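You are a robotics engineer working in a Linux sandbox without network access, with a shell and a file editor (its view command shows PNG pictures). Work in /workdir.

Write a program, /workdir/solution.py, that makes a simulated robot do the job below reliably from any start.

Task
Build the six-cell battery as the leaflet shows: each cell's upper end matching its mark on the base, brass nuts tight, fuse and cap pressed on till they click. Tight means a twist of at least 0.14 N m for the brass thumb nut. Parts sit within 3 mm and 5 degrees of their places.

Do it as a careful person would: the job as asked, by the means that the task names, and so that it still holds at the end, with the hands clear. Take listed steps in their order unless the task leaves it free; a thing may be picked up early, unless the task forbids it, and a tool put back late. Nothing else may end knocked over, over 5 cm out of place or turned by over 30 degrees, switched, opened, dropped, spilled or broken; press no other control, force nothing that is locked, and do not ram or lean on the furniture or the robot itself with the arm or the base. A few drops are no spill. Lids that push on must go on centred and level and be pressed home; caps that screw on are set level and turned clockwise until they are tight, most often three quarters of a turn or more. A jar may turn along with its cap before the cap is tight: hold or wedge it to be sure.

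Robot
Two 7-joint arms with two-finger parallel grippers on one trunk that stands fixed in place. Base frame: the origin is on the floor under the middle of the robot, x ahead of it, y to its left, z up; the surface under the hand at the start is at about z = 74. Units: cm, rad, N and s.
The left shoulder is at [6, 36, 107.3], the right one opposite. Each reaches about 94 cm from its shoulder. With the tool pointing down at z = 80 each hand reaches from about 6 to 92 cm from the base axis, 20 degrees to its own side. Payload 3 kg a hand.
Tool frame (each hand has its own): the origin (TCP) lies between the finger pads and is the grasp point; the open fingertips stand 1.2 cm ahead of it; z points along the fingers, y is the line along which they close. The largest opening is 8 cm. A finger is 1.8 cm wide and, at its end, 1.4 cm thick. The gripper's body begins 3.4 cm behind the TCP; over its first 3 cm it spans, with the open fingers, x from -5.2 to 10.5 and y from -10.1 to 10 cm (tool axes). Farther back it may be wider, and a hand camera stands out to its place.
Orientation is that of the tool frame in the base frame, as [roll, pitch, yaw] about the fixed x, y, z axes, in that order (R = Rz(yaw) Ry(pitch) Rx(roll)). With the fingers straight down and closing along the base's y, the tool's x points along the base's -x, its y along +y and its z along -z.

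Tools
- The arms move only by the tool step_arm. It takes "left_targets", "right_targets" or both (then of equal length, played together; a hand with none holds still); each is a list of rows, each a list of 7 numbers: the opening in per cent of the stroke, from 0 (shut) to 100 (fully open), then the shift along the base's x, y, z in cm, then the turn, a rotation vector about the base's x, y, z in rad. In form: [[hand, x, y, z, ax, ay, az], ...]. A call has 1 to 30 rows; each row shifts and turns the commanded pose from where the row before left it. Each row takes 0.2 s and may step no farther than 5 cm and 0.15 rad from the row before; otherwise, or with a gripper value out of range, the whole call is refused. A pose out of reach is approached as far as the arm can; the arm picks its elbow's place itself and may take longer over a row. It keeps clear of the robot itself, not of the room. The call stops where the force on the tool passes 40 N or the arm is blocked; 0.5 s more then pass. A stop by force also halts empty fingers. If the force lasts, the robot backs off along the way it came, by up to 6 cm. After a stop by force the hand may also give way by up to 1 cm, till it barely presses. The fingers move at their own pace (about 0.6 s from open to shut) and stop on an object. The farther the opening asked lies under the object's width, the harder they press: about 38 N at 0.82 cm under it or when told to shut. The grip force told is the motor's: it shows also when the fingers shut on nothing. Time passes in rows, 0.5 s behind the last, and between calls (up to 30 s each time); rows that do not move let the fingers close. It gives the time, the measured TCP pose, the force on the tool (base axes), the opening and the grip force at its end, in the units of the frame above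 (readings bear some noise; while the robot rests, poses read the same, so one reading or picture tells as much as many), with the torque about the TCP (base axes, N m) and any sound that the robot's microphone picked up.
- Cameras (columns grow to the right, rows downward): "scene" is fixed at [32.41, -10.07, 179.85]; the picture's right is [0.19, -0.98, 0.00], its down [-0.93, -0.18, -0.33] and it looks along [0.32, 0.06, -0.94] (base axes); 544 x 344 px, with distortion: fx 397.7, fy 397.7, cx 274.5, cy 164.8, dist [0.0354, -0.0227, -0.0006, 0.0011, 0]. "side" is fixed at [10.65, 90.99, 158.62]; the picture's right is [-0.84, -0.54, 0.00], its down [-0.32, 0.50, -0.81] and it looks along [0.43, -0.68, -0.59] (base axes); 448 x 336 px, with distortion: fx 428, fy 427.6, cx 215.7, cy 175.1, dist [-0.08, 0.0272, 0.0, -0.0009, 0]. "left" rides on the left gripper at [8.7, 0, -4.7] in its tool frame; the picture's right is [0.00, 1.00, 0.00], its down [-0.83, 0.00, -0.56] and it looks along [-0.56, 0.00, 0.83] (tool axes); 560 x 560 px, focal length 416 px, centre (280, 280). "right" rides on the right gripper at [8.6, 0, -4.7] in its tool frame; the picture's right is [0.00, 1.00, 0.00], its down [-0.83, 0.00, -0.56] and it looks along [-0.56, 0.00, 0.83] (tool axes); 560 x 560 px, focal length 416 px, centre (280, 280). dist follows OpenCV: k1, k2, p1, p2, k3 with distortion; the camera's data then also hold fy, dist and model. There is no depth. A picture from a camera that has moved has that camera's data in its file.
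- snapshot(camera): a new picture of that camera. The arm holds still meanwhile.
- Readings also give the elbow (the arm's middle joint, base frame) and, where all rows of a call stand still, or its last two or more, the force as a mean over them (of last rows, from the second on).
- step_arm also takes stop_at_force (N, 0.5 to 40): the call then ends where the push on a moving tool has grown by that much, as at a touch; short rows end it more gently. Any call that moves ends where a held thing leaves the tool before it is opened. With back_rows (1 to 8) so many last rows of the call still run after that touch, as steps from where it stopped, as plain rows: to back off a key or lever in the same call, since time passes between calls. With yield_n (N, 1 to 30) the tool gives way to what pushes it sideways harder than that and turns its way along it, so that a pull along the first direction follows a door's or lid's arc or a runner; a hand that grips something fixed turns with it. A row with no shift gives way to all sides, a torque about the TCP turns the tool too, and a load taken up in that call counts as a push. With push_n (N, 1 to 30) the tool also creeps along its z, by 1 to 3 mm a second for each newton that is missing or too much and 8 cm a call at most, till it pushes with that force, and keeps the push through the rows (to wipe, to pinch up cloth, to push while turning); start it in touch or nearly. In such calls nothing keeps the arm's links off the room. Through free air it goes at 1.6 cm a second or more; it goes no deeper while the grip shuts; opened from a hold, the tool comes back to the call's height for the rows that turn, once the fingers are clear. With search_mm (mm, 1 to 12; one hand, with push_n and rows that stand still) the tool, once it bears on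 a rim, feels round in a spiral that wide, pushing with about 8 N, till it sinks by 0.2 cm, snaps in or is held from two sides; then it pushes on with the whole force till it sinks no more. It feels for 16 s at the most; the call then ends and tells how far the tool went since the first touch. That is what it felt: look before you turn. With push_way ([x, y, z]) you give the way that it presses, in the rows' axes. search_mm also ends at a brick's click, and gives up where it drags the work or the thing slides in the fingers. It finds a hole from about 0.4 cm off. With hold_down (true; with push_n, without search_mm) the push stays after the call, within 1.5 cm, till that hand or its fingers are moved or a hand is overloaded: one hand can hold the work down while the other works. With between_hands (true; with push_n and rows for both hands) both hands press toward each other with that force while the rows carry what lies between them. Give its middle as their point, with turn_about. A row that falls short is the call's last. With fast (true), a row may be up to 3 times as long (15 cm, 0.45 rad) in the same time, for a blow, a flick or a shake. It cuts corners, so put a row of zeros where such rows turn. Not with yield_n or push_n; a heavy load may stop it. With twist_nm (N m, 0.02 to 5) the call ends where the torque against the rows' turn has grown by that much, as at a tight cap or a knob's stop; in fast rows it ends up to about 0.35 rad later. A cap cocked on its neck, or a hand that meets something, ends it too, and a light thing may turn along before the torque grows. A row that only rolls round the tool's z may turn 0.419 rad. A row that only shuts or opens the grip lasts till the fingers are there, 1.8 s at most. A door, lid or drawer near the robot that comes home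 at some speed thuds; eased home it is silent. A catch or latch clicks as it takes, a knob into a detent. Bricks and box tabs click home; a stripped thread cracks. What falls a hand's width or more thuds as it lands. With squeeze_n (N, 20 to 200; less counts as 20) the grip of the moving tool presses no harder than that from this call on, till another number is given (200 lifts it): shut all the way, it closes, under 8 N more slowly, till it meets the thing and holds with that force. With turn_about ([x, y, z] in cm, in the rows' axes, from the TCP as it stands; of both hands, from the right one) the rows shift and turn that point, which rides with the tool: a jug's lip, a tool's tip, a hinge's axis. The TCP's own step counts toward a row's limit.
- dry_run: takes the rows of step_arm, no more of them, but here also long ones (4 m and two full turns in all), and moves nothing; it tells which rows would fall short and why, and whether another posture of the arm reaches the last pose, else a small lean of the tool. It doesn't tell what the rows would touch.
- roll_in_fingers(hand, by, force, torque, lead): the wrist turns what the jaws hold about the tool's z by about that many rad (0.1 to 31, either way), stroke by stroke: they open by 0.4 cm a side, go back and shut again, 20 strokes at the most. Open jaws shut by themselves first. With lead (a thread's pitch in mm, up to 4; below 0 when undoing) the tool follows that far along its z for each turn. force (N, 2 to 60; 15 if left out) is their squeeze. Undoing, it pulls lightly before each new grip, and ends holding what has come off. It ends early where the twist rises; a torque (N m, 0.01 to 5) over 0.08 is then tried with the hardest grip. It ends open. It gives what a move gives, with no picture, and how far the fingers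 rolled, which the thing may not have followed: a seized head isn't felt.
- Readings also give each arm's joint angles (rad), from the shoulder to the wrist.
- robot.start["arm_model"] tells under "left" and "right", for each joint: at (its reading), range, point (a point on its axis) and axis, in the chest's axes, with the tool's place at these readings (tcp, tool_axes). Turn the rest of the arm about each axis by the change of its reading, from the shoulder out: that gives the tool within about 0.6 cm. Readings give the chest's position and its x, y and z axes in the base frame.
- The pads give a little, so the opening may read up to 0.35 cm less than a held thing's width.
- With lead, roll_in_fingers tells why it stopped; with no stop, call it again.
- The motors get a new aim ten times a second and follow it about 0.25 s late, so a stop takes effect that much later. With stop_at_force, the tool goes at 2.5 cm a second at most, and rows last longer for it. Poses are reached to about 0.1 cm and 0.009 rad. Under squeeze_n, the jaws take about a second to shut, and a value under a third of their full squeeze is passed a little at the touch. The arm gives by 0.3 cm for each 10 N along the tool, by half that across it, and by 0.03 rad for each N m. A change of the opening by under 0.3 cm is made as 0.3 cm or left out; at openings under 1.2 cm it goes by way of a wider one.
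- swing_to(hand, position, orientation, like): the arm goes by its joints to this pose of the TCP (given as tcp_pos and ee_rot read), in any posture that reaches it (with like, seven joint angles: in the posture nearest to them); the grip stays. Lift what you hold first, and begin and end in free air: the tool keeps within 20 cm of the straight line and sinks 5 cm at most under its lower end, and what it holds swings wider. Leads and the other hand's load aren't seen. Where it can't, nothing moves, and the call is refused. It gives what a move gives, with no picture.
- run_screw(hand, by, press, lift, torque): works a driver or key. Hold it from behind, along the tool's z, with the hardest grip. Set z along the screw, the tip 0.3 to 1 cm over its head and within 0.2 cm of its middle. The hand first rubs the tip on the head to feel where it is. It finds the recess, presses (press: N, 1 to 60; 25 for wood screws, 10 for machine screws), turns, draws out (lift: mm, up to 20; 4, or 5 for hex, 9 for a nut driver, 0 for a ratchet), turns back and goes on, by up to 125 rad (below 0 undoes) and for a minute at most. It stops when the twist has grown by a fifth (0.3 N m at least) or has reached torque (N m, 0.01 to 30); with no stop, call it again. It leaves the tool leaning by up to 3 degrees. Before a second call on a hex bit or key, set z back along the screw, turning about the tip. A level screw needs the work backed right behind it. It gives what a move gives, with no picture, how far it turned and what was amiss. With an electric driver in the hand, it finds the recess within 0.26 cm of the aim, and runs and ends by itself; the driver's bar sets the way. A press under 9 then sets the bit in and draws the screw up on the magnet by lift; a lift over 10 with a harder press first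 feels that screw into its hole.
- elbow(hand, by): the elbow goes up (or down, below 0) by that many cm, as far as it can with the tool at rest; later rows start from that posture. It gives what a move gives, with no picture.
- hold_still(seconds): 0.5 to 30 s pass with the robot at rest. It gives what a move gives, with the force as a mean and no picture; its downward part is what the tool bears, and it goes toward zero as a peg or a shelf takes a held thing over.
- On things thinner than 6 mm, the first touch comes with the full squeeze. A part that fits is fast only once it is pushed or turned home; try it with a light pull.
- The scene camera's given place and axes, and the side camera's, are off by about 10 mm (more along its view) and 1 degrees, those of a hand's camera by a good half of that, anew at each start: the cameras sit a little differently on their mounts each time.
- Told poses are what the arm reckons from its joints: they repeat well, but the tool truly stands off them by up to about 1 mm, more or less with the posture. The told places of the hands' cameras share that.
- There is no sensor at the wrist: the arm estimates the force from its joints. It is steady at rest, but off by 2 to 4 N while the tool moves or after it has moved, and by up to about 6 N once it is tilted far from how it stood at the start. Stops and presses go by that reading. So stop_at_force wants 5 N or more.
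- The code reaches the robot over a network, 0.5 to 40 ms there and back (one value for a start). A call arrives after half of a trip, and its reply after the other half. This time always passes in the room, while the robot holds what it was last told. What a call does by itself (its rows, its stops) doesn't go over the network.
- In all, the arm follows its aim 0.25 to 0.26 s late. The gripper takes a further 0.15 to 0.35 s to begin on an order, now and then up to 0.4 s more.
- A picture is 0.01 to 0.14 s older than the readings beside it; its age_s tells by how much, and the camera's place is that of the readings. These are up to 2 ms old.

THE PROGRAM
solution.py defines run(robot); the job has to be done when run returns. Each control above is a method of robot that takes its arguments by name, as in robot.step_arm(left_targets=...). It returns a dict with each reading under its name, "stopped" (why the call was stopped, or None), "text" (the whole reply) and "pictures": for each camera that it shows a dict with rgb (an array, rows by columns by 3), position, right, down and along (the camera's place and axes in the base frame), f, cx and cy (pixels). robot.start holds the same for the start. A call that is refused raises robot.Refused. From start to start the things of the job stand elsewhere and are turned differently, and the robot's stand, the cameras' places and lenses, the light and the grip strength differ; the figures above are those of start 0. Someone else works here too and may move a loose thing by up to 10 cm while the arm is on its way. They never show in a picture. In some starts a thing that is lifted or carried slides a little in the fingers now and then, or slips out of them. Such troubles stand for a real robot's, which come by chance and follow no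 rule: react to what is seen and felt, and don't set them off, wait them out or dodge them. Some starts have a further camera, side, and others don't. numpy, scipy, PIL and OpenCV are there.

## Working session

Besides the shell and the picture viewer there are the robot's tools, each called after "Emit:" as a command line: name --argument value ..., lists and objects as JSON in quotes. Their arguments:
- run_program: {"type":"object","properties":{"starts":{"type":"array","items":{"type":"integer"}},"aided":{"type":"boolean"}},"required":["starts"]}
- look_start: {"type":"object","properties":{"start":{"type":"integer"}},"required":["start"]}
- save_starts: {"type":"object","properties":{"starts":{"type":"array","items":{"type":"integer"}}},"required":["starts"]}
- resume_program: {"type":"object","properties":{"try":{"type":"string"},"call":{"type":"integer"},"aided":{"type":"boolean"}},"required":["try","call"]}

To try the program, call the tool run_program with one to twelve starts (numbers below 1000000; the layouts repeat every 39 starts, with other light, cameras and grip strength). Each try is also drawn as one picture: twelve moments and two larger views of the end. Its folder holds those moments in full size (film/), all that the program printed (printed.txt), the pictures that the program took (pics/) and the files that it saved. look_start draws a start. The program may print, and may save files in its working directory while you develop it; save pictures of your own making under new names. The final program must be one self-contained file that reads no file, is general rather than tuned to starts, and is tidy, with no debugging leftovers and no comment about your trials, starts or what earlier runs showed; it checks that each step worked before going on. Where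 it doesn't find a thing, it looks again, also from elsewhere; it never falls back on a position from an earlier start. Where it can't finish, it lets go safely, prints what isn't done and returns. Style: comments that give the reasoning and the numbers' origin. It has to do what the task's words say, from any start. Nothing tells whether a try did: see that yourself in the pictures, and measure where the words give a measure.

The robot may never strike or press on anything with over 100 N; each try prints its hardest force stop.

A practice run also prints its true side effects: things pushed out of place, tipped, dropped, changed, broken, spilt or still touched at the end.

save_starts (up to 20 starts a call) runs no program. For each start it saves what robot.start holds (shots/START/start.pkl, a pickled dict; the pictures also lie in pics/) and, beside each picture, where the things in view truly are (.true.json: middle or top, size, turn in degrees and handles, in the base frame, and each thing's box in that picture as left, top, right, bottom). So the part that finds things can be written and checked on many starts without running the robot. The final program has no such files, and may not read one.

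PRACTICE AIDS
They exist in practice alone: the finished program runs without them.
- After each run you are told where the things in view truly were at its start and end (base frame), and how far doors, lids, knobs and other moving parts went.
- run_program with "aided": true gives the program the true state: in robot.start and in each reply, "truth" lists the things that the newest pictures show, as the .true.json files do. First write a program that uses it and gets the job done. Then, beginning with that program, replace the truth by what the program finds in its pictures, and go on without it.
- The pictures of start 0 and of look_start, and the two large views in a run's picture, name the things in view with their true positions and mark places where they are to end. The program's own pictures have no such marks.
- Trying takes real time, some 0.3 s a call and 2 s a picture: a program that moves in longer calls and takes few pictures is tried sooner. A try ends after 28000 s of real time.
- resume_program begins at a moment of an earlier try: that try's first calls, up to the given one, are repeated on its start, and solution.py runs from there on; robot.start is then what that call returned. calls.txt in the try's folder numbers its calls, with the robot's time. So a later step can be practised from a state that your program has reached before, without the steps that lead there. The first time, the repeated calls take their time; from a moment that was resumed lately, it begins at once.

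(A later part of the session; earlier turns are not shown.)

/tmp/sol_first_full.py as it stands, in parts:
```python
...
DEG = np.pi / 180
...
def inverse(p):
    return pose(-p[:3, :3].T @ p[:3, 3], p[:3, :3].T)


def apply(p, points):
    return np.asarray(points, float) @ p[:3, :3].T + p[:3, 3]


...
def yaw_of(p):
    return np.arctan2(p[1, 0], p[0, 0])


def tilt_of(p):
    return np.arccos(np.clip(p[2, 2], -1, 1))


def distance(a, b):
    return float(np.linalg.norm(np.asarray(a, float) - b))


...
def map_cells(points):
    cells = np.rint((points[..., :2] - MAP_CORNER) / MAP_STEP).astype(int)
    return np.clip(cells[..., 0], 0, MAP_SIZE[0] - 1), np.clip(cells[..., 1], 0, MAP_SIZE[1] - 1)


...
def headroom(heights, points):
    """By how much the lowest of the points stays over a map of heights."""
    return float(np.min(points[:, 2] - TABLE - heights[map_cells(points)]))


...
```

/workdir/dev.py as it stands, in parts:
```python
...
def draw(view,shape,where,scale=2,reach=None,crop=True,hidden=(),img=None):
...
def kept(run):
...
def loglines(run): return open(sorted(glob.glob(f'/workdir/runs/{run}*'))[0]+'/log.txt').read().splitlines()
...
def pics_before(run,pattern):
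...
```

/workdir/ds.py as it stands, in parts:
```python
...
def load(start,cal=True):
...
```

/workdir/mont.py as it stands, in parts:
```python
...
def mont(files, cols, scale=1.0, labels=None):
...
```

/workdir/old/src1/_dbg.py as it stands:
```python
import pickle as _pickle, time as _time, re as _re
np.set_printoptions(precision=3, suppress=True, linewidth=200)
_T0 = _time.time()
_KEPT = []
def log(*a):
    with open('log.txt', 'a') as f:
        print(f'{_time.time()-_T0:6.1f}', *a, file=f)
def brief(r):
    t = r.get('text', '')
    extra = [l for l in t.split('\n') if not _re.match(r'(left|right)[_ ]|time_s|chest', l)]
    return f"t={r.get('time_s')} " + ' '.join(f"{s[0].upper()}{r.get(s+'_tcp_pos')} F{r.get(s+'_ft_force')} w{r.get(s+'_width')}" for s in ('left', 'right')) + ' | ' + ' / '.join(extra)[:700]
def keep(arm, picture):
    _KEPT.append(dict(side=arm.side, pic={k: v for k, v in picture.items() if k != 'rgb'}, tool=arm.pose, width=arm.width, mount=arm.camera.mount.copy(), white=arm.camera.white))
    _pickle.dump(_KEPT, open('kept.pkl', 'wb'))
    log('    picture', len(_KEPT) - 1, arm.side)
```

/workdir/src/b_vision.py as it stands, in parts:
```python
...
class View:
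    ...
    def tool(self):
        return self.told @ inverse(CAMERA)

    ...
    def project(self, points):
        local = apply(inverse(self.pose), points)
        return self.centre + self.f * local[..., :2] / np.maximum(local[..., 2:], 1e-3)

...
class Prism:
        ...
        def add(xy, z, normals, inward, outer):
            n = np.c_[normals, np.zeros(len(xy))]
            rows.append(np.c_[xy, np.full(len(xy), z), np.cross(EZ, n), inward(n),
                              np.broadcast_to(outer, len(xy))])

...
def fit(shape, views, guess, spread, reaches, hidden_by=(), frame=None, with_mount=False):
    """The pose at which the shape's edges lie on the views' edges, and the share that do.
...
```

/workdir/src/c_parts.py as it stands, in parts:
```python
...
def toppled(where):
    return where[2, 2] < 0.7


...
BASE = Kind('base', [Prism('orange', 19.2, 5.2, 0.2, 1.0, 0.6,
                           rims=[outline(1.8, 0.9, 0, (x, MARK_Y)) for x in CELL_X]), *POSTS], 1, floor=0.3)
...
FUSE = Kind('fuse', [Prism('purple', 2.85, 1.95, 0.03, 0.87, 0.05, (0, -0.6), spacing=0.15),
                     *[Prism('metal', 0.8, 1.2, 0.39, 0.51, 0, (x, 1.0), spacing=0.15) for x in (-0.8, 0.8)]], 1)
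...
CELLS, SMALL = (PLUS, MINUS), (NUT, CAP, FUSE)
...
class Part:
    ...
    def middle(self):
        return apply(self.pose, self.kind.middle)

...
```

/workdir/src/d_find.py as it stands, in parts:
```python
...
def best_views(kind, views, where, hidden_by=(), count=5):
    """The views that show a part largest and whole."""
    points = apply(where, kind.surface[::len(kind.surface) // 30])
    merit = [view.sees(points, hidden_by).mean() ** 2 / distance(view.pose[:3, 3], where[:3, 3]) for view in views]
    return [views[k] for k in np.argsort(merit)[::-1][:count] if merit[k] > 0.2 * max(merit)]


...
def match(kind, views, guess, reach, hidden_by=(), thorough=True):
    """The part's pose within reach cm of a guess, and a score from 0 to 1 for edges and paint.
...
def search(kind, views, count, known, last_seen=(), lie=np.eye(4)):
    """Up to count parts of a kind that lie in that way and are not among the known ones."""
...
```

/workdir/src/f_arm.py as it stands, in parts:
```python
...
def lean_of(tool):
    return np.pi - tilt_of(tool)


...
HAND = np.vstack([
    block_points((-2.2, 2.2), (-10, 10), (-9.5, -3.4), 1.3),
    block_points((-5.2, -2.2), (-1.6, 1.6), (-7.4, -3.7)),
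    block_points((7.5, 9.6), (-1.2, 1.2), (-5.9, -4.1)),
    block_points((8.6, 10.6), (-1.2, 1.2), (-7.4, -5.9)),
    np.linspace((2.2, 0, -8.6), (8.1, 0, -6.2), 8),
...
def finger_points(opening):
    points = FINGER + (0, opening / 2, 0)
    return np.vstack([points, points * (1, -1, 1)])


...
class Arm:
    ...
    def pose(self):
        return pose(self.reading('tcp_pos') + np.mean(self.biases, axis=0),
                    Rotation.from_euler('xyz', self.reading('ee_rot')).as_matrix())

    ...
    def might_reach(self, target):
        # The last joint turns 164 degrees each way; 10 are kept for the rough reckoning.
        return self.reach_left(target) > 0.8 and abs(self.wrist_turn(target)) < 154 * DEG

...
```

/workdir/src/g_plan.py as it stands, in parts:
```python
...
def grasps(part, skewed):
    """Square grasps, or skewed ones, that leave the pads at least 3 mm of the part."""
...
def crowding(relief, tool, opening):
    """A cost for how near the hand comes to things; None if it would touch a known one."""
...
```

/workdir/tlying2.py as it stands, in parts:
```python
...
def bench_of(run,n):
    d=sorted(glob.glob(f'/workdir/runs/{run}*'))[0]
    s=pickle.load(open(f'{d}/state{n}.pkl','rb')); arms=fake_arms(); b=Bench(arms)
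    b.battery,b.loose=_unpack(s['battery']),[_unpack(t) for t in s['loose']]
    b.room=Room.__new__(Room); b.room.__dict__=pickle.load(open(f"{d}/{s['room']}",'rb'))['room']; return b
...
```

```bash
cd /workdir && for s in 57 59 63 56 58 64; do echo == $s; ./ls_ 036_start$s 150 | grep -E "fuse|AT|IN " | grep -v -E "TRUTH|FOUND" | sed -n '/PICK.*fuse/,/SEEN fuse/p' | head -22 | cut -c1-130; done | head -120
```

```text
== 57
1233.2 PICK 2.11 right fuse
1235.7 INSPECT fuse 0.77 [ 49.478 -13.933  74.281] 1 [ 0.042  0.153  0.271  0.04  -0.003  0.004]
1235.7 STATE 1012 13
1236.0 PICK 2.09 right fuse
1237.2 TAKE right fuse 0.66 cost 0.1 lean 1 True [-0.069  0.042 -0.002  0.     0.     0.001]
1239.1 HELD fuse 0.89 0 [-0.05  -0.     0.004  0.    -0.     0.003]
1239.1 STATE 1020 13
1239.1 PUT right fuse (0, 0) None
1242.8 HELD fuse 0.69 0 [-0.005  0.    -0.005  0.    -0.    -0.011]
1243.4 DOWN fuse [ 46.022 -11.952  74.   ] 178
1244.2 STATE 1028 13
1244.4 PICK 0.91 left fuse
1250.3 INSPECT fuse 0.47 [ 46.003 -11.691  73.955] 1 [ 0.028 -0.26  -0.045  0.016 -0.009  0.001]
1250.4 STATE 1035 13
1250.9 PICK 0.91 left fuse
1252.4 TAKE left fuse 0.55 cost 0.8 lean 23 True [ 0.003 -0.007 -0.001  0.    -0.     0.001]
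1254.6 HELD fuse 0.48 0 [ 0.007 -0.    -0.034 -0.    -0.     0.006]
1254.6 STATE 1043 13
1254.8 PUT left fuse (0, 0) (3.141592653589793, 10.5)
1259.1 LOCATE 2 0.44 0.39 [61.304 -3.172 74.   ] [ 0.099  0.24  -0.228  0.008 -0.002 -0.004]
1261.7 HELD fuse 0.67 1 [ 0.043  0.629 -0.176 -0.05  -0.    -0.   ]
1265.3 HELD fuse 0.85 0 [-0.023 -0.    -0.    -0.    -0.    -0.001]
== 59
 890.3 PICK 1.09 right fuse
 896.0 INSPECT fuse 0.66 [ 54.62  -26.004  73.947] 0 [ 0.02   0.03  -0.01  -0.008 -0.005  0.004]
 896.0 STATE 703 13
 896.4 PICK 1.05 right fuse
 897.6 TAKE right fuse 0.68 cost 0.8 lean 23 True [-0.002  0.008 -0.001 -0.     0.    -0.006]
 900.0 HELD fuse 0.61 1 [-0.015  0.355 -0.195 -0.116 -0.004  0.   ]
 900.0 STATE 711 13
 900.1 PUT right fuse (0, 0) (3.141592653589793, 10.5)
 905.3 LOCATE 2 0.52 0.48 [69.061  5.008 74.   ] [-0.     0.193 -0.127  0.003 -0.002  0.   ]
 908.1 HELD fuse 0.81 0 [ 0.01   0.    -0.007  0.    -0.    -0.002]
 911.0 HELD fuse 0.68 0 [ 0.001  0.    -0.017 -0.     0.     0.   ]
 912.2 LOCATE 3 0.59 0.55 [69.046  5.012 74.   ] [-0.003 -0.015  0.    -0.     0.     0.002]
 924.5 AT [ 3.584 -0.018 12.2    2.984 -0.02  12.199]
 931.4 HELD fuse 0.69 0 [-0.001  0.     0.    -0.     0.     0.   ]
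 931.4 IN 11.44 False
 934.5 PUT right fuse (0, 0) (3.141592653589793, 10.5)
 940.2 LOCATE 2 0.53 0.5 [69.055  5.014 74.   ] [-0.003  0.009 -0.     0.     0.    -0.   ]
 943.1 HELD fuse 0.78 0 [ 0.003  0.     0.015  0.    -0.    -0.001]
 946.9 HELD fuse 0.71 0 [-0.001 -0.    -0.014 -0.     0.    -0.   ]
 947.4 LOCATE 3 0.56 0.53 [69.036  5.017 74.   ] [-0.001 -0.019  0.    -0.    -0.    -0.   ]
 950.3 AT [ 3.49   0.007 12.17   2.89   0.01  12.172]
 957.2 HELD fuse 0.69 0 [-0.002  0.    -0.004 -0.     0.     0.   ]
== 63
1227.8 PICK 1.08 left fuse
1231.8 INSPECT fuse 0.6 [63.227 13.343 74.092] 0 [-0.042 -0.075  0.064 -0.016 -0.002 -0.   ]
1231.8 STATE 1017 13
1232.4 PICK 1.04 left fuse
1233.9 TAKE left fuse 0.27 cost 0.8 lean 23 True [ 0.035  0.213  0.     0.    -0.     0.   ]
1235.8 HELD fuse 0.54 1 [-0.02  -0.089 -0.029 -0.096 -0.002 -0.001]
1235.8 STATE 1025 13
1235.9 PUT left fuse (0, 0) (3.141592653589793, 10.5)
1241.0 LOCATE 2 0.54 0.43 [68.671  0.238 74.   ] [-0.029 -0.009 -0.128  0.003 -0.004 -0.   ]
1243.8 HELD fuse 0.89 0 [ 0.004  0.    -0.002  0.     0.    -0.002]
1247.7 HELD fuse 0.54 0 [-0.008 -0.    -0.024 -0.     0.    -0.001]
1249.2 LOCATE 3 0.56 0.46 [68.668  0.242 74.   ] [-0.004 -0.004  0.    -0.    -0.    -0.001]
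1254.0 AT [ 3.512 -0.002 12.165  2.912 -0.001 12.164]
1261.1 HELD fuse 0.55 0 [-0.004 -0.     0.001 -0.     0.    -0.001]
1261.1 IN 11.52 False
1264.2 PUT left fuse (0, 0) (3.141592653589793, 10.5)
1268.5 LOCATE 2 0.49 0.39 [68.666  0.212 74.   ] [ 0.03   0.003 -0.     0.     0.    -0.002]
1270.4 HELD fuse 0.93 0 [ 0.016  0.     0.023  0.     0.    -0.002]
1274.0 HELD fuse 0.54 0 [-0.002 -0.    -0.022 -0.     0.    -0.   ]
1274.4 LOCATE 3 0.52 0.44 [68.657  0.226 74.   ] [-0.012 -0.011  0.     0.    -0.    -0.001]
1274.4 AT [ 3.496  0.03  12.147  2.896  0.029 12.147]
1282.1 HELD fuse 0.53 1 [-0.002  0.385 -0.029  0.003  0.001  0.   ]
== 56
1189.6 PICK 2.54 right fuse
1193.6 INSPECT fuse 0.77 [45.198 -3.11  74.104] 1 [ 0.112  0.018  0.102  0.05  -0.091  0.016]
1193.7 STATE 1023 13
1193.8 PICK 2.09 right fuse
1195.0 TAKE right fuse 0.71 cost 0.0 lean 0 True [ 0.034 -0.021  0.    -0.     0.    -0.004]
1197.1 HELD fuse 0.62 0 [ 0.037  0.     0.01  -0.     0.    -0.002]
1197.1 STATE 1031 13
1197.1 PUT right fuse (0, 0) None
1201.8 HELD fuse 0.72 0 [-0.011 -0.     0.004 -0.    -0.    -0.004]
1202.4 DOWN fuse [46.081  8.063 74.   ] -166
1203.1 STATE 1038 13
1203.3 PICK 0.97 left fuse
1206.9 INSPECT fuse 0.74 [45.989  8.048 74.006] 0 [ 0.092 -0.008  0.006  0.002 -0.    -0.003]
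1206.9 STATE 1045 13
1207.0 PICK 0.97 left fuse
1208.0 TAKE left fuse 0.75 cost 0.8 lean 23 True [-0.029  0.065  0.001  0.    -0.     0.   ]
1209.8 HELD fuse 0.59 0 [-0.007 -0.     0.045  0.    -0.     0.002]
1209.8 STATE 1053 13
1209.9 PUT left fuse (0, 0) (0.0, 10.5)
1215.0 LOCATE 2 0.62 0.59 [56.167 -7.964 74.   ] [-0.12   0.001 -0.114  0.002  0.004 -0.004]
1217.0 HELD fuse 0.68 0 [-0.    -0.    -0.002 -0.    -0.     0.   ]
1220.4 HELD fuse 0.61 0 [-0.005 -0.    -0.006  0.    -0.     0.003]
== 58
 862.2 PICK 1.68 left fuse
 866.0 INSPECT fuse 0.67 [68.011  1.505 73.951] 0 [-0.03  -0.062 -0.084 -0.009 -0.008  0.005]
 866.2 STATE 615 13
 866.4 PICK 1.48 left fuse
 868.1 TAKE left fuse 0.75 cost 0.8 lean 23 True [-0.012  0.026 -0.    -0.     0.    -0.001]
 870.7 HELD fuse 0.53 0 [ 0.002  0.     0.029  0.    -0.     0.001]
 870.7 STATE 623 13
 870.9 PUT left fuse (0, 0) (3.141592653589793, 10.5)
 877.6 LOCATE 2 0.49 0.42 [53.649 -0.386 74.   ] [-0.032  0.101  0.008  0.006 -0.004  0.002]
 881.1 HELD fuse 0.64 0 [ 0.007 -0.    -0.002  0.     0.    -0.005]
 885.3 HELD fuse 0.56 0 [-0.004  0.     0.009  0.    -0.     0.007]
 886.6 LOCATE 3 0.5 0.43 [53.638 -0.359 74.   ] [-0.02   0.02  -0.    -0.     0.    -0.002]
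 891.2 AT [ 3.487 -0.024 12.082  2.887 -0.027 12.08 ]
 902.7 HELD fuse 0.57 0 [ 0.006 -0.    -0.008  0.     0.    -0.009]
 902.7 IN 10.97 False
 906.0 STATE 639 13
 910.1 LOCATE 2 0.49 0.37 [53.612 -0.401 74.   ] [-0.009 -0.049  0.     0.    -0.     0.003]
 910.1 SEEN fuse 0.68 [ 2.932  0.048 10.886  3.532  0.045 10.884]
== 64
 890.8 PICK 1.06 right fuse
 893.5 INSPECT fuse 0.66 [41.038 -7.848 73.987] 0 [ 0.014  0.076 -0.122  0.003  0.013  0.009]
 893.6 STATE 655 13
 894.0 PICK 1.21 right fuse
 895.1 TAKE right fuse 0.58 cost 0.8 lean 23 True [ 0.013  0.027  0.001 -0.    -0.    -0.002]
 897.0 HELD fuse 0.87 0 [-0.009  0.     0.035  0.    -0.     0.007]
 897.0 STATE 664 13
 897.1 PUT right fuse (0, 0) (3.141592653589793, 10.5)
```

```bash
cd /workdir && cat > tmp/a.py <<'E'
from tlying2 import *
ims=[];labs=[]
for s in (57,59,63,56,58,64):
    run=f'036_start{s}'; V=kept(run); H=pics_before(run,'HELD fuse'); 
    if s in(57,56): H=H[2:]
    for k,l in (H[0],H[2]):
        ims.append(V[k].rgb[230:470,160:400,::-1].copy()); labs.append(f'{s} {k}')
cv2.imwrite('pics/a.png',mont(ims,6,1.2,labs))
E
PYTHONPATH=$PYTHONPATH:/workdir python3 tmp/a.py 2>&1 | tail -30
```

```text
(no output)
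```

View /workdir/pics/a.png

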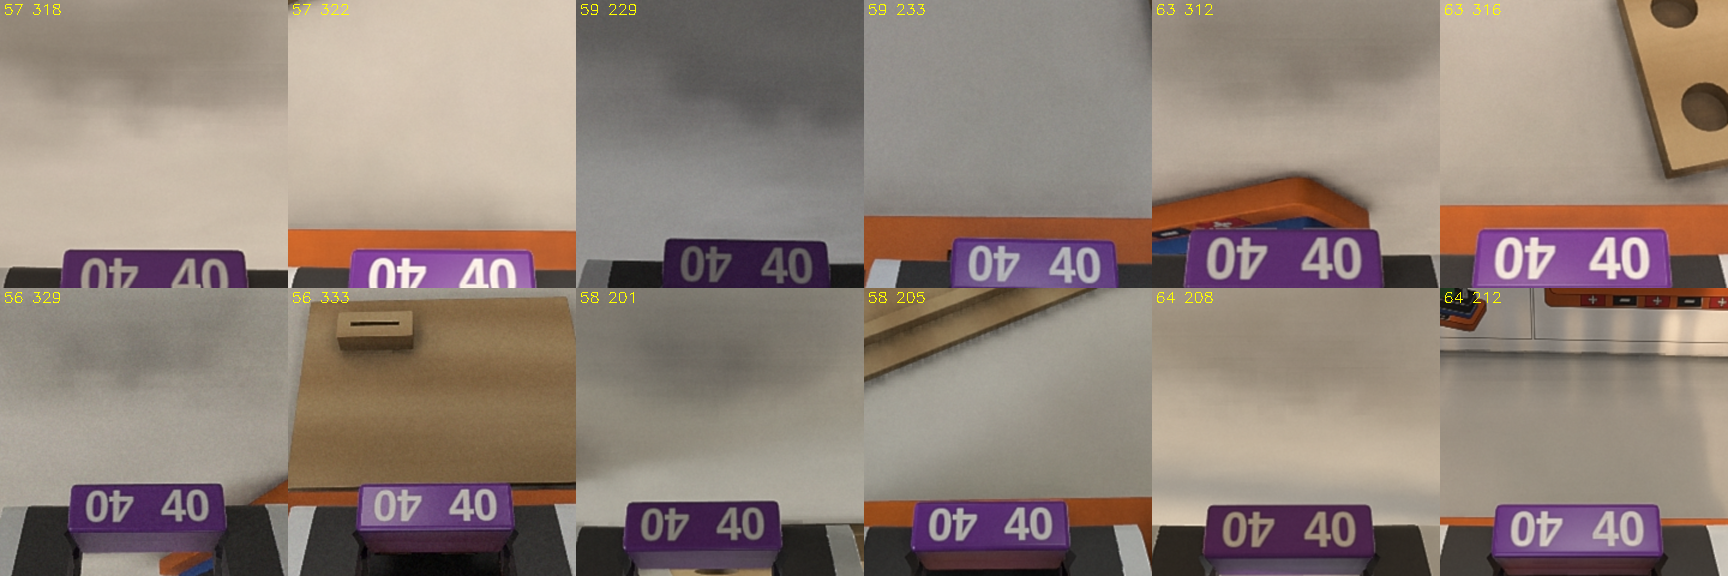

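```bash
cd /workdir && cat >> tlying2.py <<'E'
def state_after(run,k):
    hit=False
    for l in loglines(run):
        w=l.split()
        if len(w)>2 and w[1]=='picture' and int(w[2])==k: hit=True
        if len(w)>2 and w[1]=='STATE' and hit: return w[2]
def state_before(run,k):
    last=None
    for l in loglines(run):
        w=l.split()
        if len(w)>2 and w[1]=='STATE': last=w[2]
        if len(w)>2 and w[1]=='picture' and int(w[2])==k: return last
def state(run,n): return pickle.load(open(sorted(glob.glob(f'/workdir/runs/{run}*'))[0]+f'/state{n}.pkl','rb'))
def held_of(run,n): return [a['held'] for a in state(run,n)['arms'] if a['load']][0]
E
cat > tmp/a.py <<'E'
from tlying2 import *
ims=[];labs=[]
for s in (57,59,63,56,58,64):
    run=f'036_start{s}'; V=kept(run); H=pics_before(run,'HELD fuse'); 
    if s in(57,56): H=H[2:]
    held=held_of(run,state_after(run,H[0][0]))
    for k,l in (H[0],H[1]):
        v=V[k]; w=v.tool@held
        im=draw(v,FUSE.shape,w,scale=3,crop=False); c=(v.project(apply(w,FUSE.middle))*3).astype(int)
        im=np.pad(im,((0,300),(0,0),(0,0)))
        ims.append(im[c[1]-220:c[1]+130,c[0]-280:c[0]+280].copy()); labs.append(f'{s} {k} lean {lean_of(inverse(held))/DEG:.0f}')
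cv2.imwrite('pics/a.png',mont(ims,4,0.75,labs))
E
PYTHONPATH=$PYTHONPATH:/workdir python3 tmp/a.py 2>&1 | tail -30
```

```text
(no output)
```

View /workdir/pics/a.png

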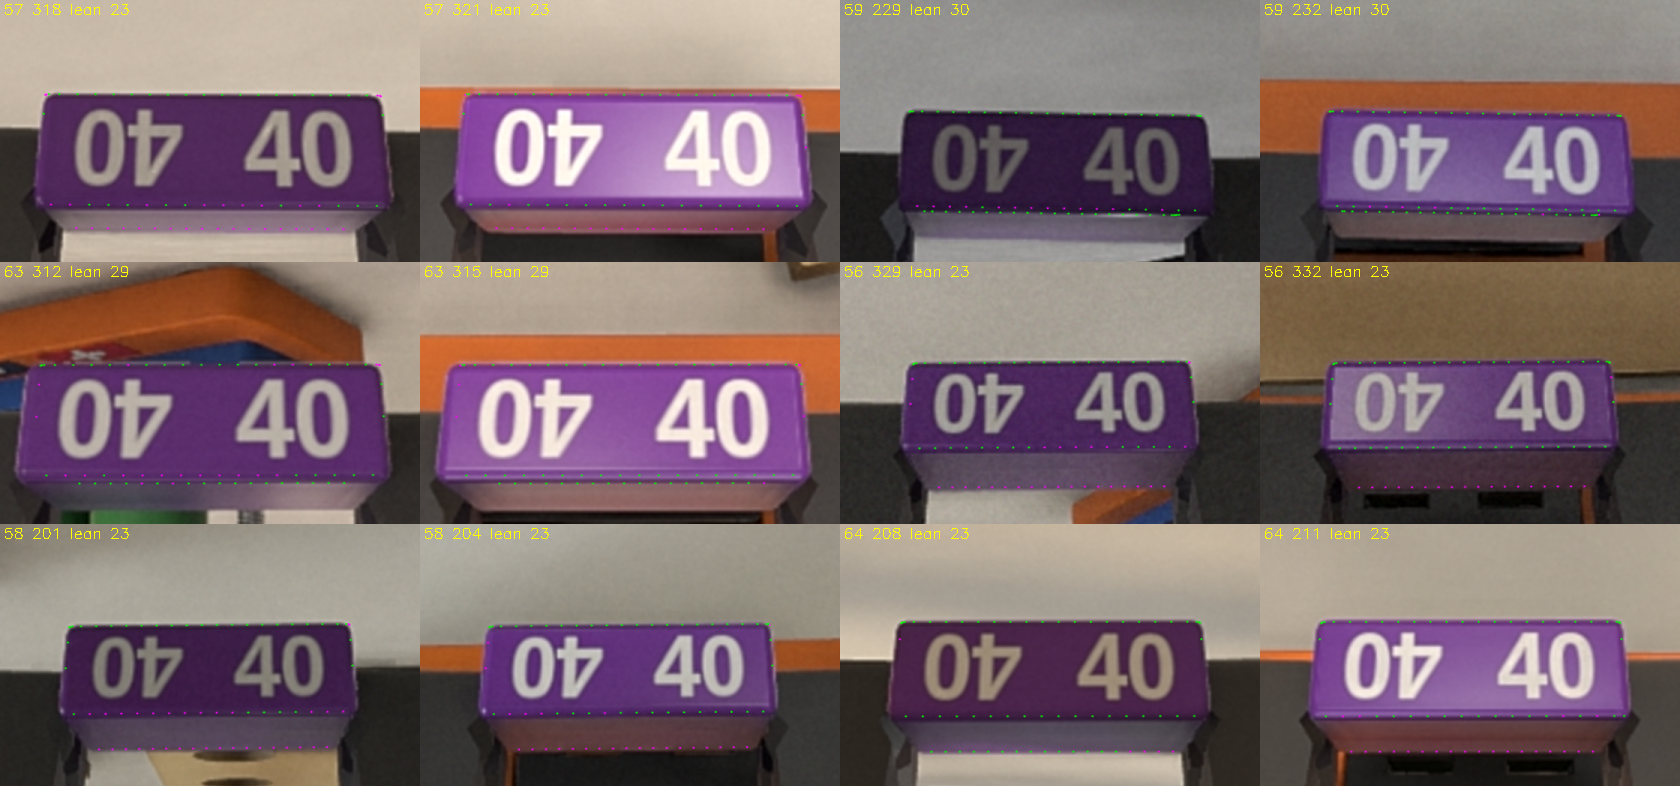

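```bash
cd /workdir && cp -r src old/src_ctx7 && cat tfind.py ds.py | head -90
```

```text
from ds import *
import time
names=[a for a in sys.argv[1:] if not a.isdigit()] or list(KINDS)
for s in [int(a) for a in sys.argv[1:] if a.isdigit()] or starts():
    S,C=load(s); V=S['left']+S['right']; t0=time.time(); out=[]; known=[]
    for n in names:
        T=[t for m,t in truth_of(s) if m==n]; K=KINDS[n]
        P=search(K,V,len(T),known); known+=P; F=[(p.pose,p.score) for p in P]
        o=[]
        for k,(w,sc) in enumerate(F):
            c=apply(w,(K.surface.min(0)+K.surface.max(0))/2)
            t=min(T,key=lambda t:distance(t['centre'],c)); d=distance(t['centre'],c)
            dy=wrap(yaw_of(w)-t['yaw']*DEG)/DEG
            if K.alike==2: dy=(dy+90)%180-90
            if K.alike==0: dy=0
            tt=abs(t['tilt']-90) if n=='fuse' else t['tilt']%180
            bad=d>.35 or abs(dy)>5 or abs(tilt_of(w)/DEG-tt)>6
            o.append(f"{sc:.2f}"+(f"!d{d:.1f}y{dy:.0f}t{tilt_of(w)/DEG:.0f}/{tt}" if bad else ''))
        if len(F)<len(T): o.append('MISSING')
        out.append(n[:4]+' '+','.join(o))
    if len(names)==len(KINDS): pickle.dump([(p.kind.name,p.pose) for p in known],open(f'/workdir/tmp/parts{s}.pkl','wb'))
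    print(s,' '.join(out),f'{time.time()-t0:.0f}s',flush=True)
from dev import *
TRUTH=pickle.load(open('/workdir/tmp/truth.pkl','rb'))
NAME={'battery base':'base','link strip':'link strip','black cell holder':'black holder','grey cell holder':'grey holder','contact board':'contact board','battery cover':'cover','brass thumb nut':'nut','purple fuse':'fuse','red socket cap':'cap'}
def truth_of(start):
    out=[]
    for t in TRUTH[start%39]:
        n=NAME.get(t['name']) or (('minus cell' if t['tilt']>90 else 'plus cell') if t['name']=='lithium cell' else None)
        if n: out.append((n,t))
    return out
def starts():
    return sorted(int(d.split('start')[1]) for d in glob.glob('/workdir/runs/0[2-9]*_start*') if os.path.exists(d+'/log.txt') and 'DRY' in open(d+'/log.txt').read() and 'CAL' in open(d+'/log.txt').read())
MOUNTS=pickle.load(open('/workdir/tmp/mounts.pkl','rb'))
def load(start,cal=True):
    d=[d for d in sorted(glob.glob(f'/workdir/runs/0[2-9]*_start{start}')) if 'CAL' in open(d+'/log.txt').read()][0]
    V=kept(os.path.basename(d))
    by={s:[v for v in V if v.side==s] for s in ('left','right')}
    for s,v in by.items():
        v[0].camera.white=table_colour([x.rgb for x in v[:9]])
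        if cal and (start,s) in MOUNTS: v[0].camera.mount=MOUNTS[start,s]
    return {s:v[:9] for s,v in by.items()},{s:v[9:] for s,v in by.items()}

KINDS={k.name:k for k in (BASE,*KIT)}
def parts_of(start):
    f=f'/workdir/tmp/parts{start}.pkl'
    if not os.path.exists(f):
        S,C=load(start); V=S['left']+S['right']; known=[]
        for k in (BASE,*KIT): known+=search(k,V,sum(n==k.name for n,t in truth_of(start)),known)
        pickle.dump([(p.kind.name,p.pose) for p in known],open(f,'wb'))
    return [Part(KINDS[n],w) for n,w in pickle.load(open(f,'rb'))]
```

```bash
cd /workdir && cat > tmp/cal.py <<'E'
from tlying2 import *
import re
for s in (57,58,59,63,64,65,66,68,56,61):
    run=f'036_start{s}'; V=kept(run); L=loglines(run)
    cal=[k for k,l in pics_before(run,' CAL ')][:2]
    b0=pickle.load(open(f'runs/{run}/bench1.pkl','rb')); base=b0['parts'][0][1]
    I=pics_before(run,'INSPECT (link|black|grey|cover|nut|cap|fuse|contact)')
    items=[]
    for k,l in I:
        if float(re.search(r' (\d\.\d+) \[',l)[1])<0.55: continue
        b=bench_of(run,state_after(run,k)); z=np.array(re.search(r'\[([^\]]*)\]',l)[1].split(),float)
        p=min(b.loose,key=lambda p:distance(p.pose[:3,3],z))
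        if tilt_of(p.pose)<3*DEG and p.pose[2,3]<74.4: items.append((k,p))
    for side,(a,e) in zip(('left','right'),((0,cal[0]),(cal[0]+1,cal[1]))):
        own,close=V[a:a+9],V[a+9:e+1]; cam=own[0].camera; out=[]
        views=close+best_views(BASE,own,base)
        for zs in (0.3,0.002):
            cam.mount=np.eye(4)
            w,share=fit(BASE.shape,views,base,[1,1,zs,0.003,0.003,0.1],(1.5,1,0.5,0.25,0.1,0.05),with_mount=True)
            zz=[]
            for k,p in items:
                if V[k].side==side:
                    w2,sc=match(p.kind,V[k-1:k+1],p.pose,0.6,thorough=False); zz.append(f'{p.kind.name[:2]}{w2[2,3]-74:+.2f}')
            out.append(f'z{w[2,3]-74:+.2f} q{share:.2f} m{np.round(cam.mount[:3,3],2)} '+' '.join(zz))
        print(s,side[0],'\n     '.join(out),flush=True)
E
PYTHONPATH=$PYTHONPATH:/workdir python3 tmp/cal.py 2>&1 | tail -50
```

```text
57 l z-0.09 q0.75 m[-0.24 -0.35  1.04] gr+0.34 gr-0.09 ca-0.04
     z-0.00 q0.74 m[-0.23 -0.29  0.97] gr+0.42 gr-0.00 ca+0.04
57 r z+0.07 q0.79 m[ 0.16 -0.35  0.21] nu+0.27 nu+0.15 fu+0.28
     z+0.00 q0.78 m[ 0.17 -0.36  0.26] nu+0.22 nu+0.10 fu+0.22
58 l z-0.02 q0.78 m[ 0.26 -0.29 -0.54] co+0.06 co-0.00 nu+0.06 nu-0.04 fu-0.05
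     z-0.00 q0.78 m[ 0.26 -0.28 -0.56] co+0.08 co+0.01 nu+0.08 nu-0.02 fu-0.03
58 r z-0.10 q0.85 m[-0.02 -0.36  0.64] ca-0.08
     z-0.00 q0.84 m[-0.03 -0.3   0.57] ca+0.00
59 l z+0.06 q0.87 m[-0.24 -0.45  0.4 ] gr+0.11 nu+0.05 nu+0.11 ca+0.10
     z+0.00 q0.86 m[-0.25 -0.49  0.45] gr+0.05 nu-0.01 nu+0.05 ca+0.04
59 r z-0.03 q0.86 m[-0.42 -0.42  0.22] nu+0.01 nu-0.01 fu-0.05
     z-0.00 q0.86 m[-0.42 -0.41  0.2 ] nu+0.04 nu+0.01 fu-0.04
63 l z+0.03 q0.80 m[ 0.11 -0.    1.  ] co+0.08 nu+0.12 fu+0.09 ca+0.10
     z+0.00 q0.80 m[ 0.11 -0.02  1.02] co+0.05 nu+0.09 fu+0.07 ca+0.07
63 r z-0.01 q0.80 m[ 0.04 -0.03 -0.03] gr+0.02 nu+0.10
     z-0.00 q0.80 m[ 0.04 -0.02 -0.04] gr+0.03 nu+0.10
64 l z-0.03 q0.83 m[-0.11 -0.37  0.87] co-0.00 co-0.08
     z-0.00 q0.83 m[-0.11 -0.36  0.85] co+0.03 co-0.05
64 r z+0.01 q0.84 m[ 0.05 -0.01 -0.02] nu+0.14 nu+0.07 fu-0.01 ca+0.05
     z+0.00 q0.84 m[ 0.05 -0.02 -0.02] nu+0.12 nu+0.06 fu-0.02 ca+0.04
65 l z+0.05 q0.83 m[ 0.03 -0.04  0.54] bl+0.13 nu+0.08 nu+0.12 fu+0.03 ca+0.25
     z+0.00 q0.82 m[ 0.02 -0.06  0.58] bl+0.08 nu+0.04 nu+0.08 fu-0.01 ca+0.20
65 r z+0.10 q0.83 m[ 0.1  -0.39 -1.04] fu+0.20
     z+0.00 q0.84 m[ 0.11 -0.42 -0.98] fu+0.13
66 l z+0.03 q0.75 m[ 0.67  0.19 -0.06] li-0.04 nu+0.19 fu+0.12 fu-0.03
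     z+0.00 q0.75 m[ 0.67  0.18 -0.04] li-0.07 nu+0.16 fu+0.10 fu-0.05
66 r z-0.02 q0.82 m[0.03 0.32 0.55] nu-0.01 nu+0.19 co+0.14 nu+0.02
     z-0.00 q0.83 m[0.02 0.33 0.53] nu+0.02 nu+0.21 co+0.16 nu+0.04
68 l z-0.06 q0.80 m[ 0.31 -0.26  0.29] bl-0.08 gr-0.05 gr-0.05 nu+0.01 nu+0.04 fu+0.02
     z-0.00 q0.81 m[ 0.31 -0.2   0.24] bl-0.02 gr+0.02 gr+0.01 nu+0.08 nu+0.10 fu+0.08
68 r z-0.03 q0.85 m[ 0.47 -0.05  0.51] gr-0.02 ca+0.03
     z-0.00 q0.85 m[ 0.47 -0.04  0.49] gr+0.01 ca+0.05
56 l z-0.02 q0.78 m[-0.07  0.07 -0.75] li+0.04 li+0.11 gr+0.00 gr+0.04 co+0.08 nu-0.05 nu+0.13 fu+0.01
     z-0.00 q0.78 m[-0.07  0.08 -0.76] li+0.06 li+0.13 gr+0.02 gr+0.05 co+0.10 nu-0.03 nu+0.14 fu+0.02
56 r z-0.06 q0.73 m[ 0.73 -0.24  0.76] fu+0.10 ca+0.08
     z-0.00 q0.73 m[ 0.73 -0.23  0.72] fu+0.14 ca+0.12
61 l z+0.01 q0.74 m[ 0.46 -0.06 -0.16] nu+0.09 nu+0.07 nu+0.08 ca+0.13
     z+0.00 q0.74 m[ 0.46 -0.06 -0.15] nu+0.08 nu+0.06 nu+0.07 ca+0.12
61 r z-0.10 q0.80 m[-0.22 -0.05 -0.46] gr-0.12 co-0.13 nu-0.08 fu-0.05
     z-0.00 q0.80 m[-0.23  0.01 -0.55] gr-0.02 co-0.03 nu+0.02 fu+0.04
```

```bash
cd /workdir && for s in 58 61 65 57; do echo == $s; ./lg 036_start$s | sed -n '/PUT.*cap/,$p' | grep -A6 " AT " | grep -v picture | head -7 | sed -E 's/ J\[[^]]*\]//' | cut -c1-330; done
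```

```text
== 58
 943.5 AT [-3.723  0.021 11.317 -4.323  0.021 11.316]
 953.9     +'right': 11, 'stop_at_force': 28} t=720.5 R[49.84, 1.11, 85.73] F[-3.9, -4.6, 20.1] w1.34 | heard: snap
 954.9 HELD cap 0.58 0 [-0.    -0.004  0.134  0.     0.    -0.   ]
 954.9 IN 10.17 True
 959.2     +'right': 1} t=722.2 R[49.84, 1.1, 85.74] F[-0.5, 0.1, -0.8] w2.64 | 
 959.7     +'right': 3} t=723.3 R[49.69, 0.99, 87.81] F[-2.0, -0.9, -0.3] w2.64 | 
== 61
1064.7 AT [-3.656  0.011 11.276 -4.256  0.009 11.277]
1073.3     +'left': 11, 'stop_at_force': 28} t=896.0 L[63.35, 6.53, 85.79] F[-4.8, 3.7, 20.3] w2.12 | heard: snap
1073.9 HELD cap 0.82 0 [-0.007 -0.     0.    -0.     0.    -0.001]
1073.9 IN 10.21 True
1080.2     +'left': 1} t=898.1 L[63.35, 6.51, 85.81] F[0.9, 0.1, 0.7] w3.42 | 
1080.7     +'left': 3} t=899.3 L[63.33, 6.6, 87.75] F[0.1, 0.3, -1.3] w3.42 | 
== 65
 987.0 AT [-4.307  0.026 11.234 -3.707  0.022 11.234]
 998.3     +'left': 11, 'stop_at_force': 28} t=828.4 L[38.85, -3.41, 86.47] F[0.0, 2.9, -3.0] w2.13 | heard: snap / stopped in row 10 (left hand): the force on the tool changed by as much as was asked; the commanded pose now lies on the row's line, as far along as the tool got
 998.9 HELD cap 0.62 0 [ 0.012 -0.     0.047  0.     0.    -0.001]
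 998.9 IN 10.75 True
1004.1     +'left': 4} t=829.8 L[38.76, -3.51, 88.17] F[0.3, -1.5, -7.0] w2.1 | 
1004.2 PUT left cap (0, 0) (0.0, 10.1)
== 57
1431.1 AT [-3.693 -0.026 11.257 -4.293 -0.024 11.258]
1442.5     +'left': 11, 'stop_at_force': 28} t=1147.2 L[57.35, -1.16, 86.45] F[1.0, 2.6, 3.8] w1.36 | stopped in row 11 (left hand): the force on the tool changed by as much as was asked; the commanded pose now lies on the row's line, as far along as the tool got
1443.1 HELD cap 0.71 0 [ 0.     0.004  0.019 -0.    -0.    -0.001]
1443.1 IN 10.74 False
1445.6     +'left': 4} t=1148.6 L[57.45, -1.14, 87.92] F[2.5, 0.4, 1.9] w1.36 | 
1445.7 PUT left cap (0, 0) (3.141592653589793, 10.1)
--
```

```bash
cd /workdir && for d in runs/03[0-5]*; do [ -f $d/log.txt ] && grep -q "PUT.*cap" $d/log.txt && { echo == $d; ./lg $(basename $d) | sed -n '/PUT.*cap/,$p' | grep -A14 " AT " | grep -E "stop_at_force|IN |SEEN|PRESSED" | head -5 | sed -E 's/ J\[[^]]*\]//' | cut -c1-170; }; done 2>/dev/null | head -70; grep -l cap exp/*.py
```

```text
== runs/035_start55
 826.1     +'left': 11, 'stop_at_force': 28} t=911.8 L[63.44, 8.16, 86.79] F[0.2, -0.5, 2.6] w2.13 | stopped in row 11 (left hand): the force on the tool changed by as mu
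 826.7 IN 10.84 False
 844.2     +'left': 11, 'stop_at_force': 28} t=923.7 L[63.34, 8.13, 86.56] F[0.1, -2.5, 0.7] w2.11 | stopped in row 11 (left hand): the force on the tool changed by as mu
 844.8 IN 10.65 False
 862.6     +'left': 11, 'stop_at_force': 28} t=937.2 L[63.53, 8.1, 86.79] F[-1.1, 1.0, 1.6] w2.11 | stopped in row 11 (left hand): the force on the tool changed by as muc
== runs/035_start60
 899.3     +'right': 11, 'stop_at_force': 28} t=908.9 R[60.5, 4.02, 85.75] F[-6.8, -3.1, 15.6] w2.17 | heard: snap
 899.8 IN 10.13 True
 907.4 SEEN cap 0.88 [-4.301  0.116  9.829 -3.701  0.122  9.827]
== runs/035_start62
 849.3     +'left': 11, 'stop_at_force': 28} t=833.5 L[56.93, 10.83, 86.53] F[0.4, -0.2, 3.3] w2.13 | stopped in row 10 (left hand): the force on the tool changed by as m
 849.8 IN 10.95 False
 868.8     +'left': 11, 'stop_at_force': 28} t=848.5 L[56.94, 10.97, 85.84] F[-0.4, 3.7, 1.1] w2.13 | heard: snap / stopped in row 10 (left hand): the force on the tool c
 869.3 IN 10.24 True
 876.6 SEEN cap 0.64 [-4.331  0.069  9.851 -3.731  0.067  9.849]
exp/e7.py
```

```bash
cd /workdir && sed -n '/class FakeRobot/,/def room_of/p' tplan.py; cat > why.py <<'E'
from tlying2 import *
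import collections
def why(b,p):
    relief=b.relief(p); C=collections.Counter()
    for sk in (False,True):
        for g in grasps(p,sk):
            able=[a for a in b.arms if a.might_reach(g.tool)]
            hand,fing=apply(g.tool,HAND),apply(g.tool,finger_points(g.opening))
            C[sk,'reach' if not able else '', 'hand' if headroom(relief.wide,hand)<0.3 else '', 'fing' if headroom(relief.narrow,fing)<-0.15 else '', 'appr' if crowding(relief,g.tool@pose((0,0,-3)),g.opening) is None else '']+=1
    print(p.kind.name,p.middle,'axis',p.pose[:3,2],'yaw',round(yaw_of(p.pose)/DEG)); [print('   ',k,v) for k,v in sorted(C.items())]
def plot(b,name='pics/a.png',without=None):
    r=b.relief(without); im=np.dstack([np.clip(r.narrow*20,0,255),np.clip(r.clutter*40,0,255),b.room.bare*60]).astype(np.uint8)
    if without is not None: im[map_cells(without.points)]=(0,0,255)
    return im[::-1,::-1].copy()
if __name__=='__main__':
    ims=[]
    for run in sys.argv[1:]:
        seen=set()
        for k,l in pics_before(run,'TROUBLE there is no way'):
            t=float(l.split()[0]); n=[x.split()[2] for x in loglines(run) if ' STATE ' in x and float(x.split()[0])>=t]
            if not n: continue
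            b=bench_of(run,n[0]); name=l.split('take the ')[1]
            for p in b.loose:
                key=(name,*np.round(p.middle[:2]/3))
                if p.kind.name==name and key not in seen and (p.kind not in CELLS or toppled(p.pose) or 1):
                    seen.add(key); print(run,n[0],b.battery.middle,round(yaw_of(b.battery.pose)/DEG)); why(b,p); ims.append(plot(b,without=p))
    cv2.imwrite('pics/a.png',mont(ims,3,1.3))
E
python3 why.py 036_start67 036_start64
```

```text
class FakeRobot:
    class Refused(Exception): pass
    def dry_run(self,**k): return {'text':'every row is in reach'}
def fake_arms():
    out=[]
    for side in ('left','right'):
        a=Arm.__new__(Arm); a.side=side; a.sign=1 if side=='left' else -1; a.shoulder=np.array([6,36*a.sign,107.3]); a.opening=8
        a.aim=a.home=pose((40,50*a.sign,110),DOWN); a.rig=type('R',(),{'robot':FakeRobot()}); a.load=None; out.append(a)
    out[1].other,out[0].other=out
    return out
def room_of(s):
036_start67 76 [68.834 -5.1   74.6  ] -92
link strip [52.031 -3.803 73.918] axis [-0.072 -0.032  0.997] yaw 123
036_start67 442 [68.906 -5.054 74.6  ] -92
plus cell [ 85.735 -30.386  77.142] axis [-0.001 -0.001  1.   ] yaw 0
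    (False, '', '', '', '') 33
    (False, '', 'hand', '', '') 20
    (False, '', 'hand', '', 'appr') 31
    (False, 'reach', '', '', '') 32
    (False, 'reach', '', '', 'appr') 2
    (False, 'reach', 'hand', '', '') 15
    (False, 'reach', 'hand', '', 'appr') 107
036_start67 442 [68.906 -5.054 74.6  ] -92
plus cell [ 81.831 -16.549  77.426] axis [-0.001 -0.001  1.   ] yaw 0
    (False, '', '', '', '') 69
    (False, '', 'hand', '', '') 43
    (False, '', 'hand', '', 'appr') 13
    (False, 'reach', '', '', '') 24
    (False, 'reach', 'hand', '', '') 29
    (False, 'reach', 'hand', '', 'appr') 62
036_start67 442 [68.906 -5.054 74.6  ] -92
plus cell [73.053  1.103 74.874] axis [ 0.161  0.987 -0.018] yaw -66
    (False, '', '', 'fing', '') 5
    (False, '', 'hand', 'fing', '') 7
    (False, '', 'hand', 'fing', 'appr') 51
    (False, 'reach', 'hand', 'fing', '') 6
    (False, 'reach', 'hand', 'fing', 'appr') 11
036_start64 695 [66.071  0.646 74.6  ] -87
cap [ 83.466 -20.72   74.855] axis [-0.031 -0.009  0.999] yaw 123
    (False, '', 'hand', 'fing', 'appr') 16
    (False, 'reach', 'hand', 'fing', 'appr') 24
    (True, '', 'hand', 'fing', '') 13
    (True, '', 'hand', 'fing', 'appr') 183
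    (True, 'reach', 'hand', 'fing', 'appr') 283
036_start64 797 [66.058  0.577 74.6  ] -87
cap [ 95.826 -34.403  74.828] axis [-0.091  0.1    0.991] yaw 125
    (False, 'reach', 'hand', 'fing', 'appr') 40
    (True, 'reach', 'hand', '', '') 1
    (True, 'reach', 'hand', '', 'appr') 17
    (True, 'reach', 'hand', 'fing', 'appr') 438
```

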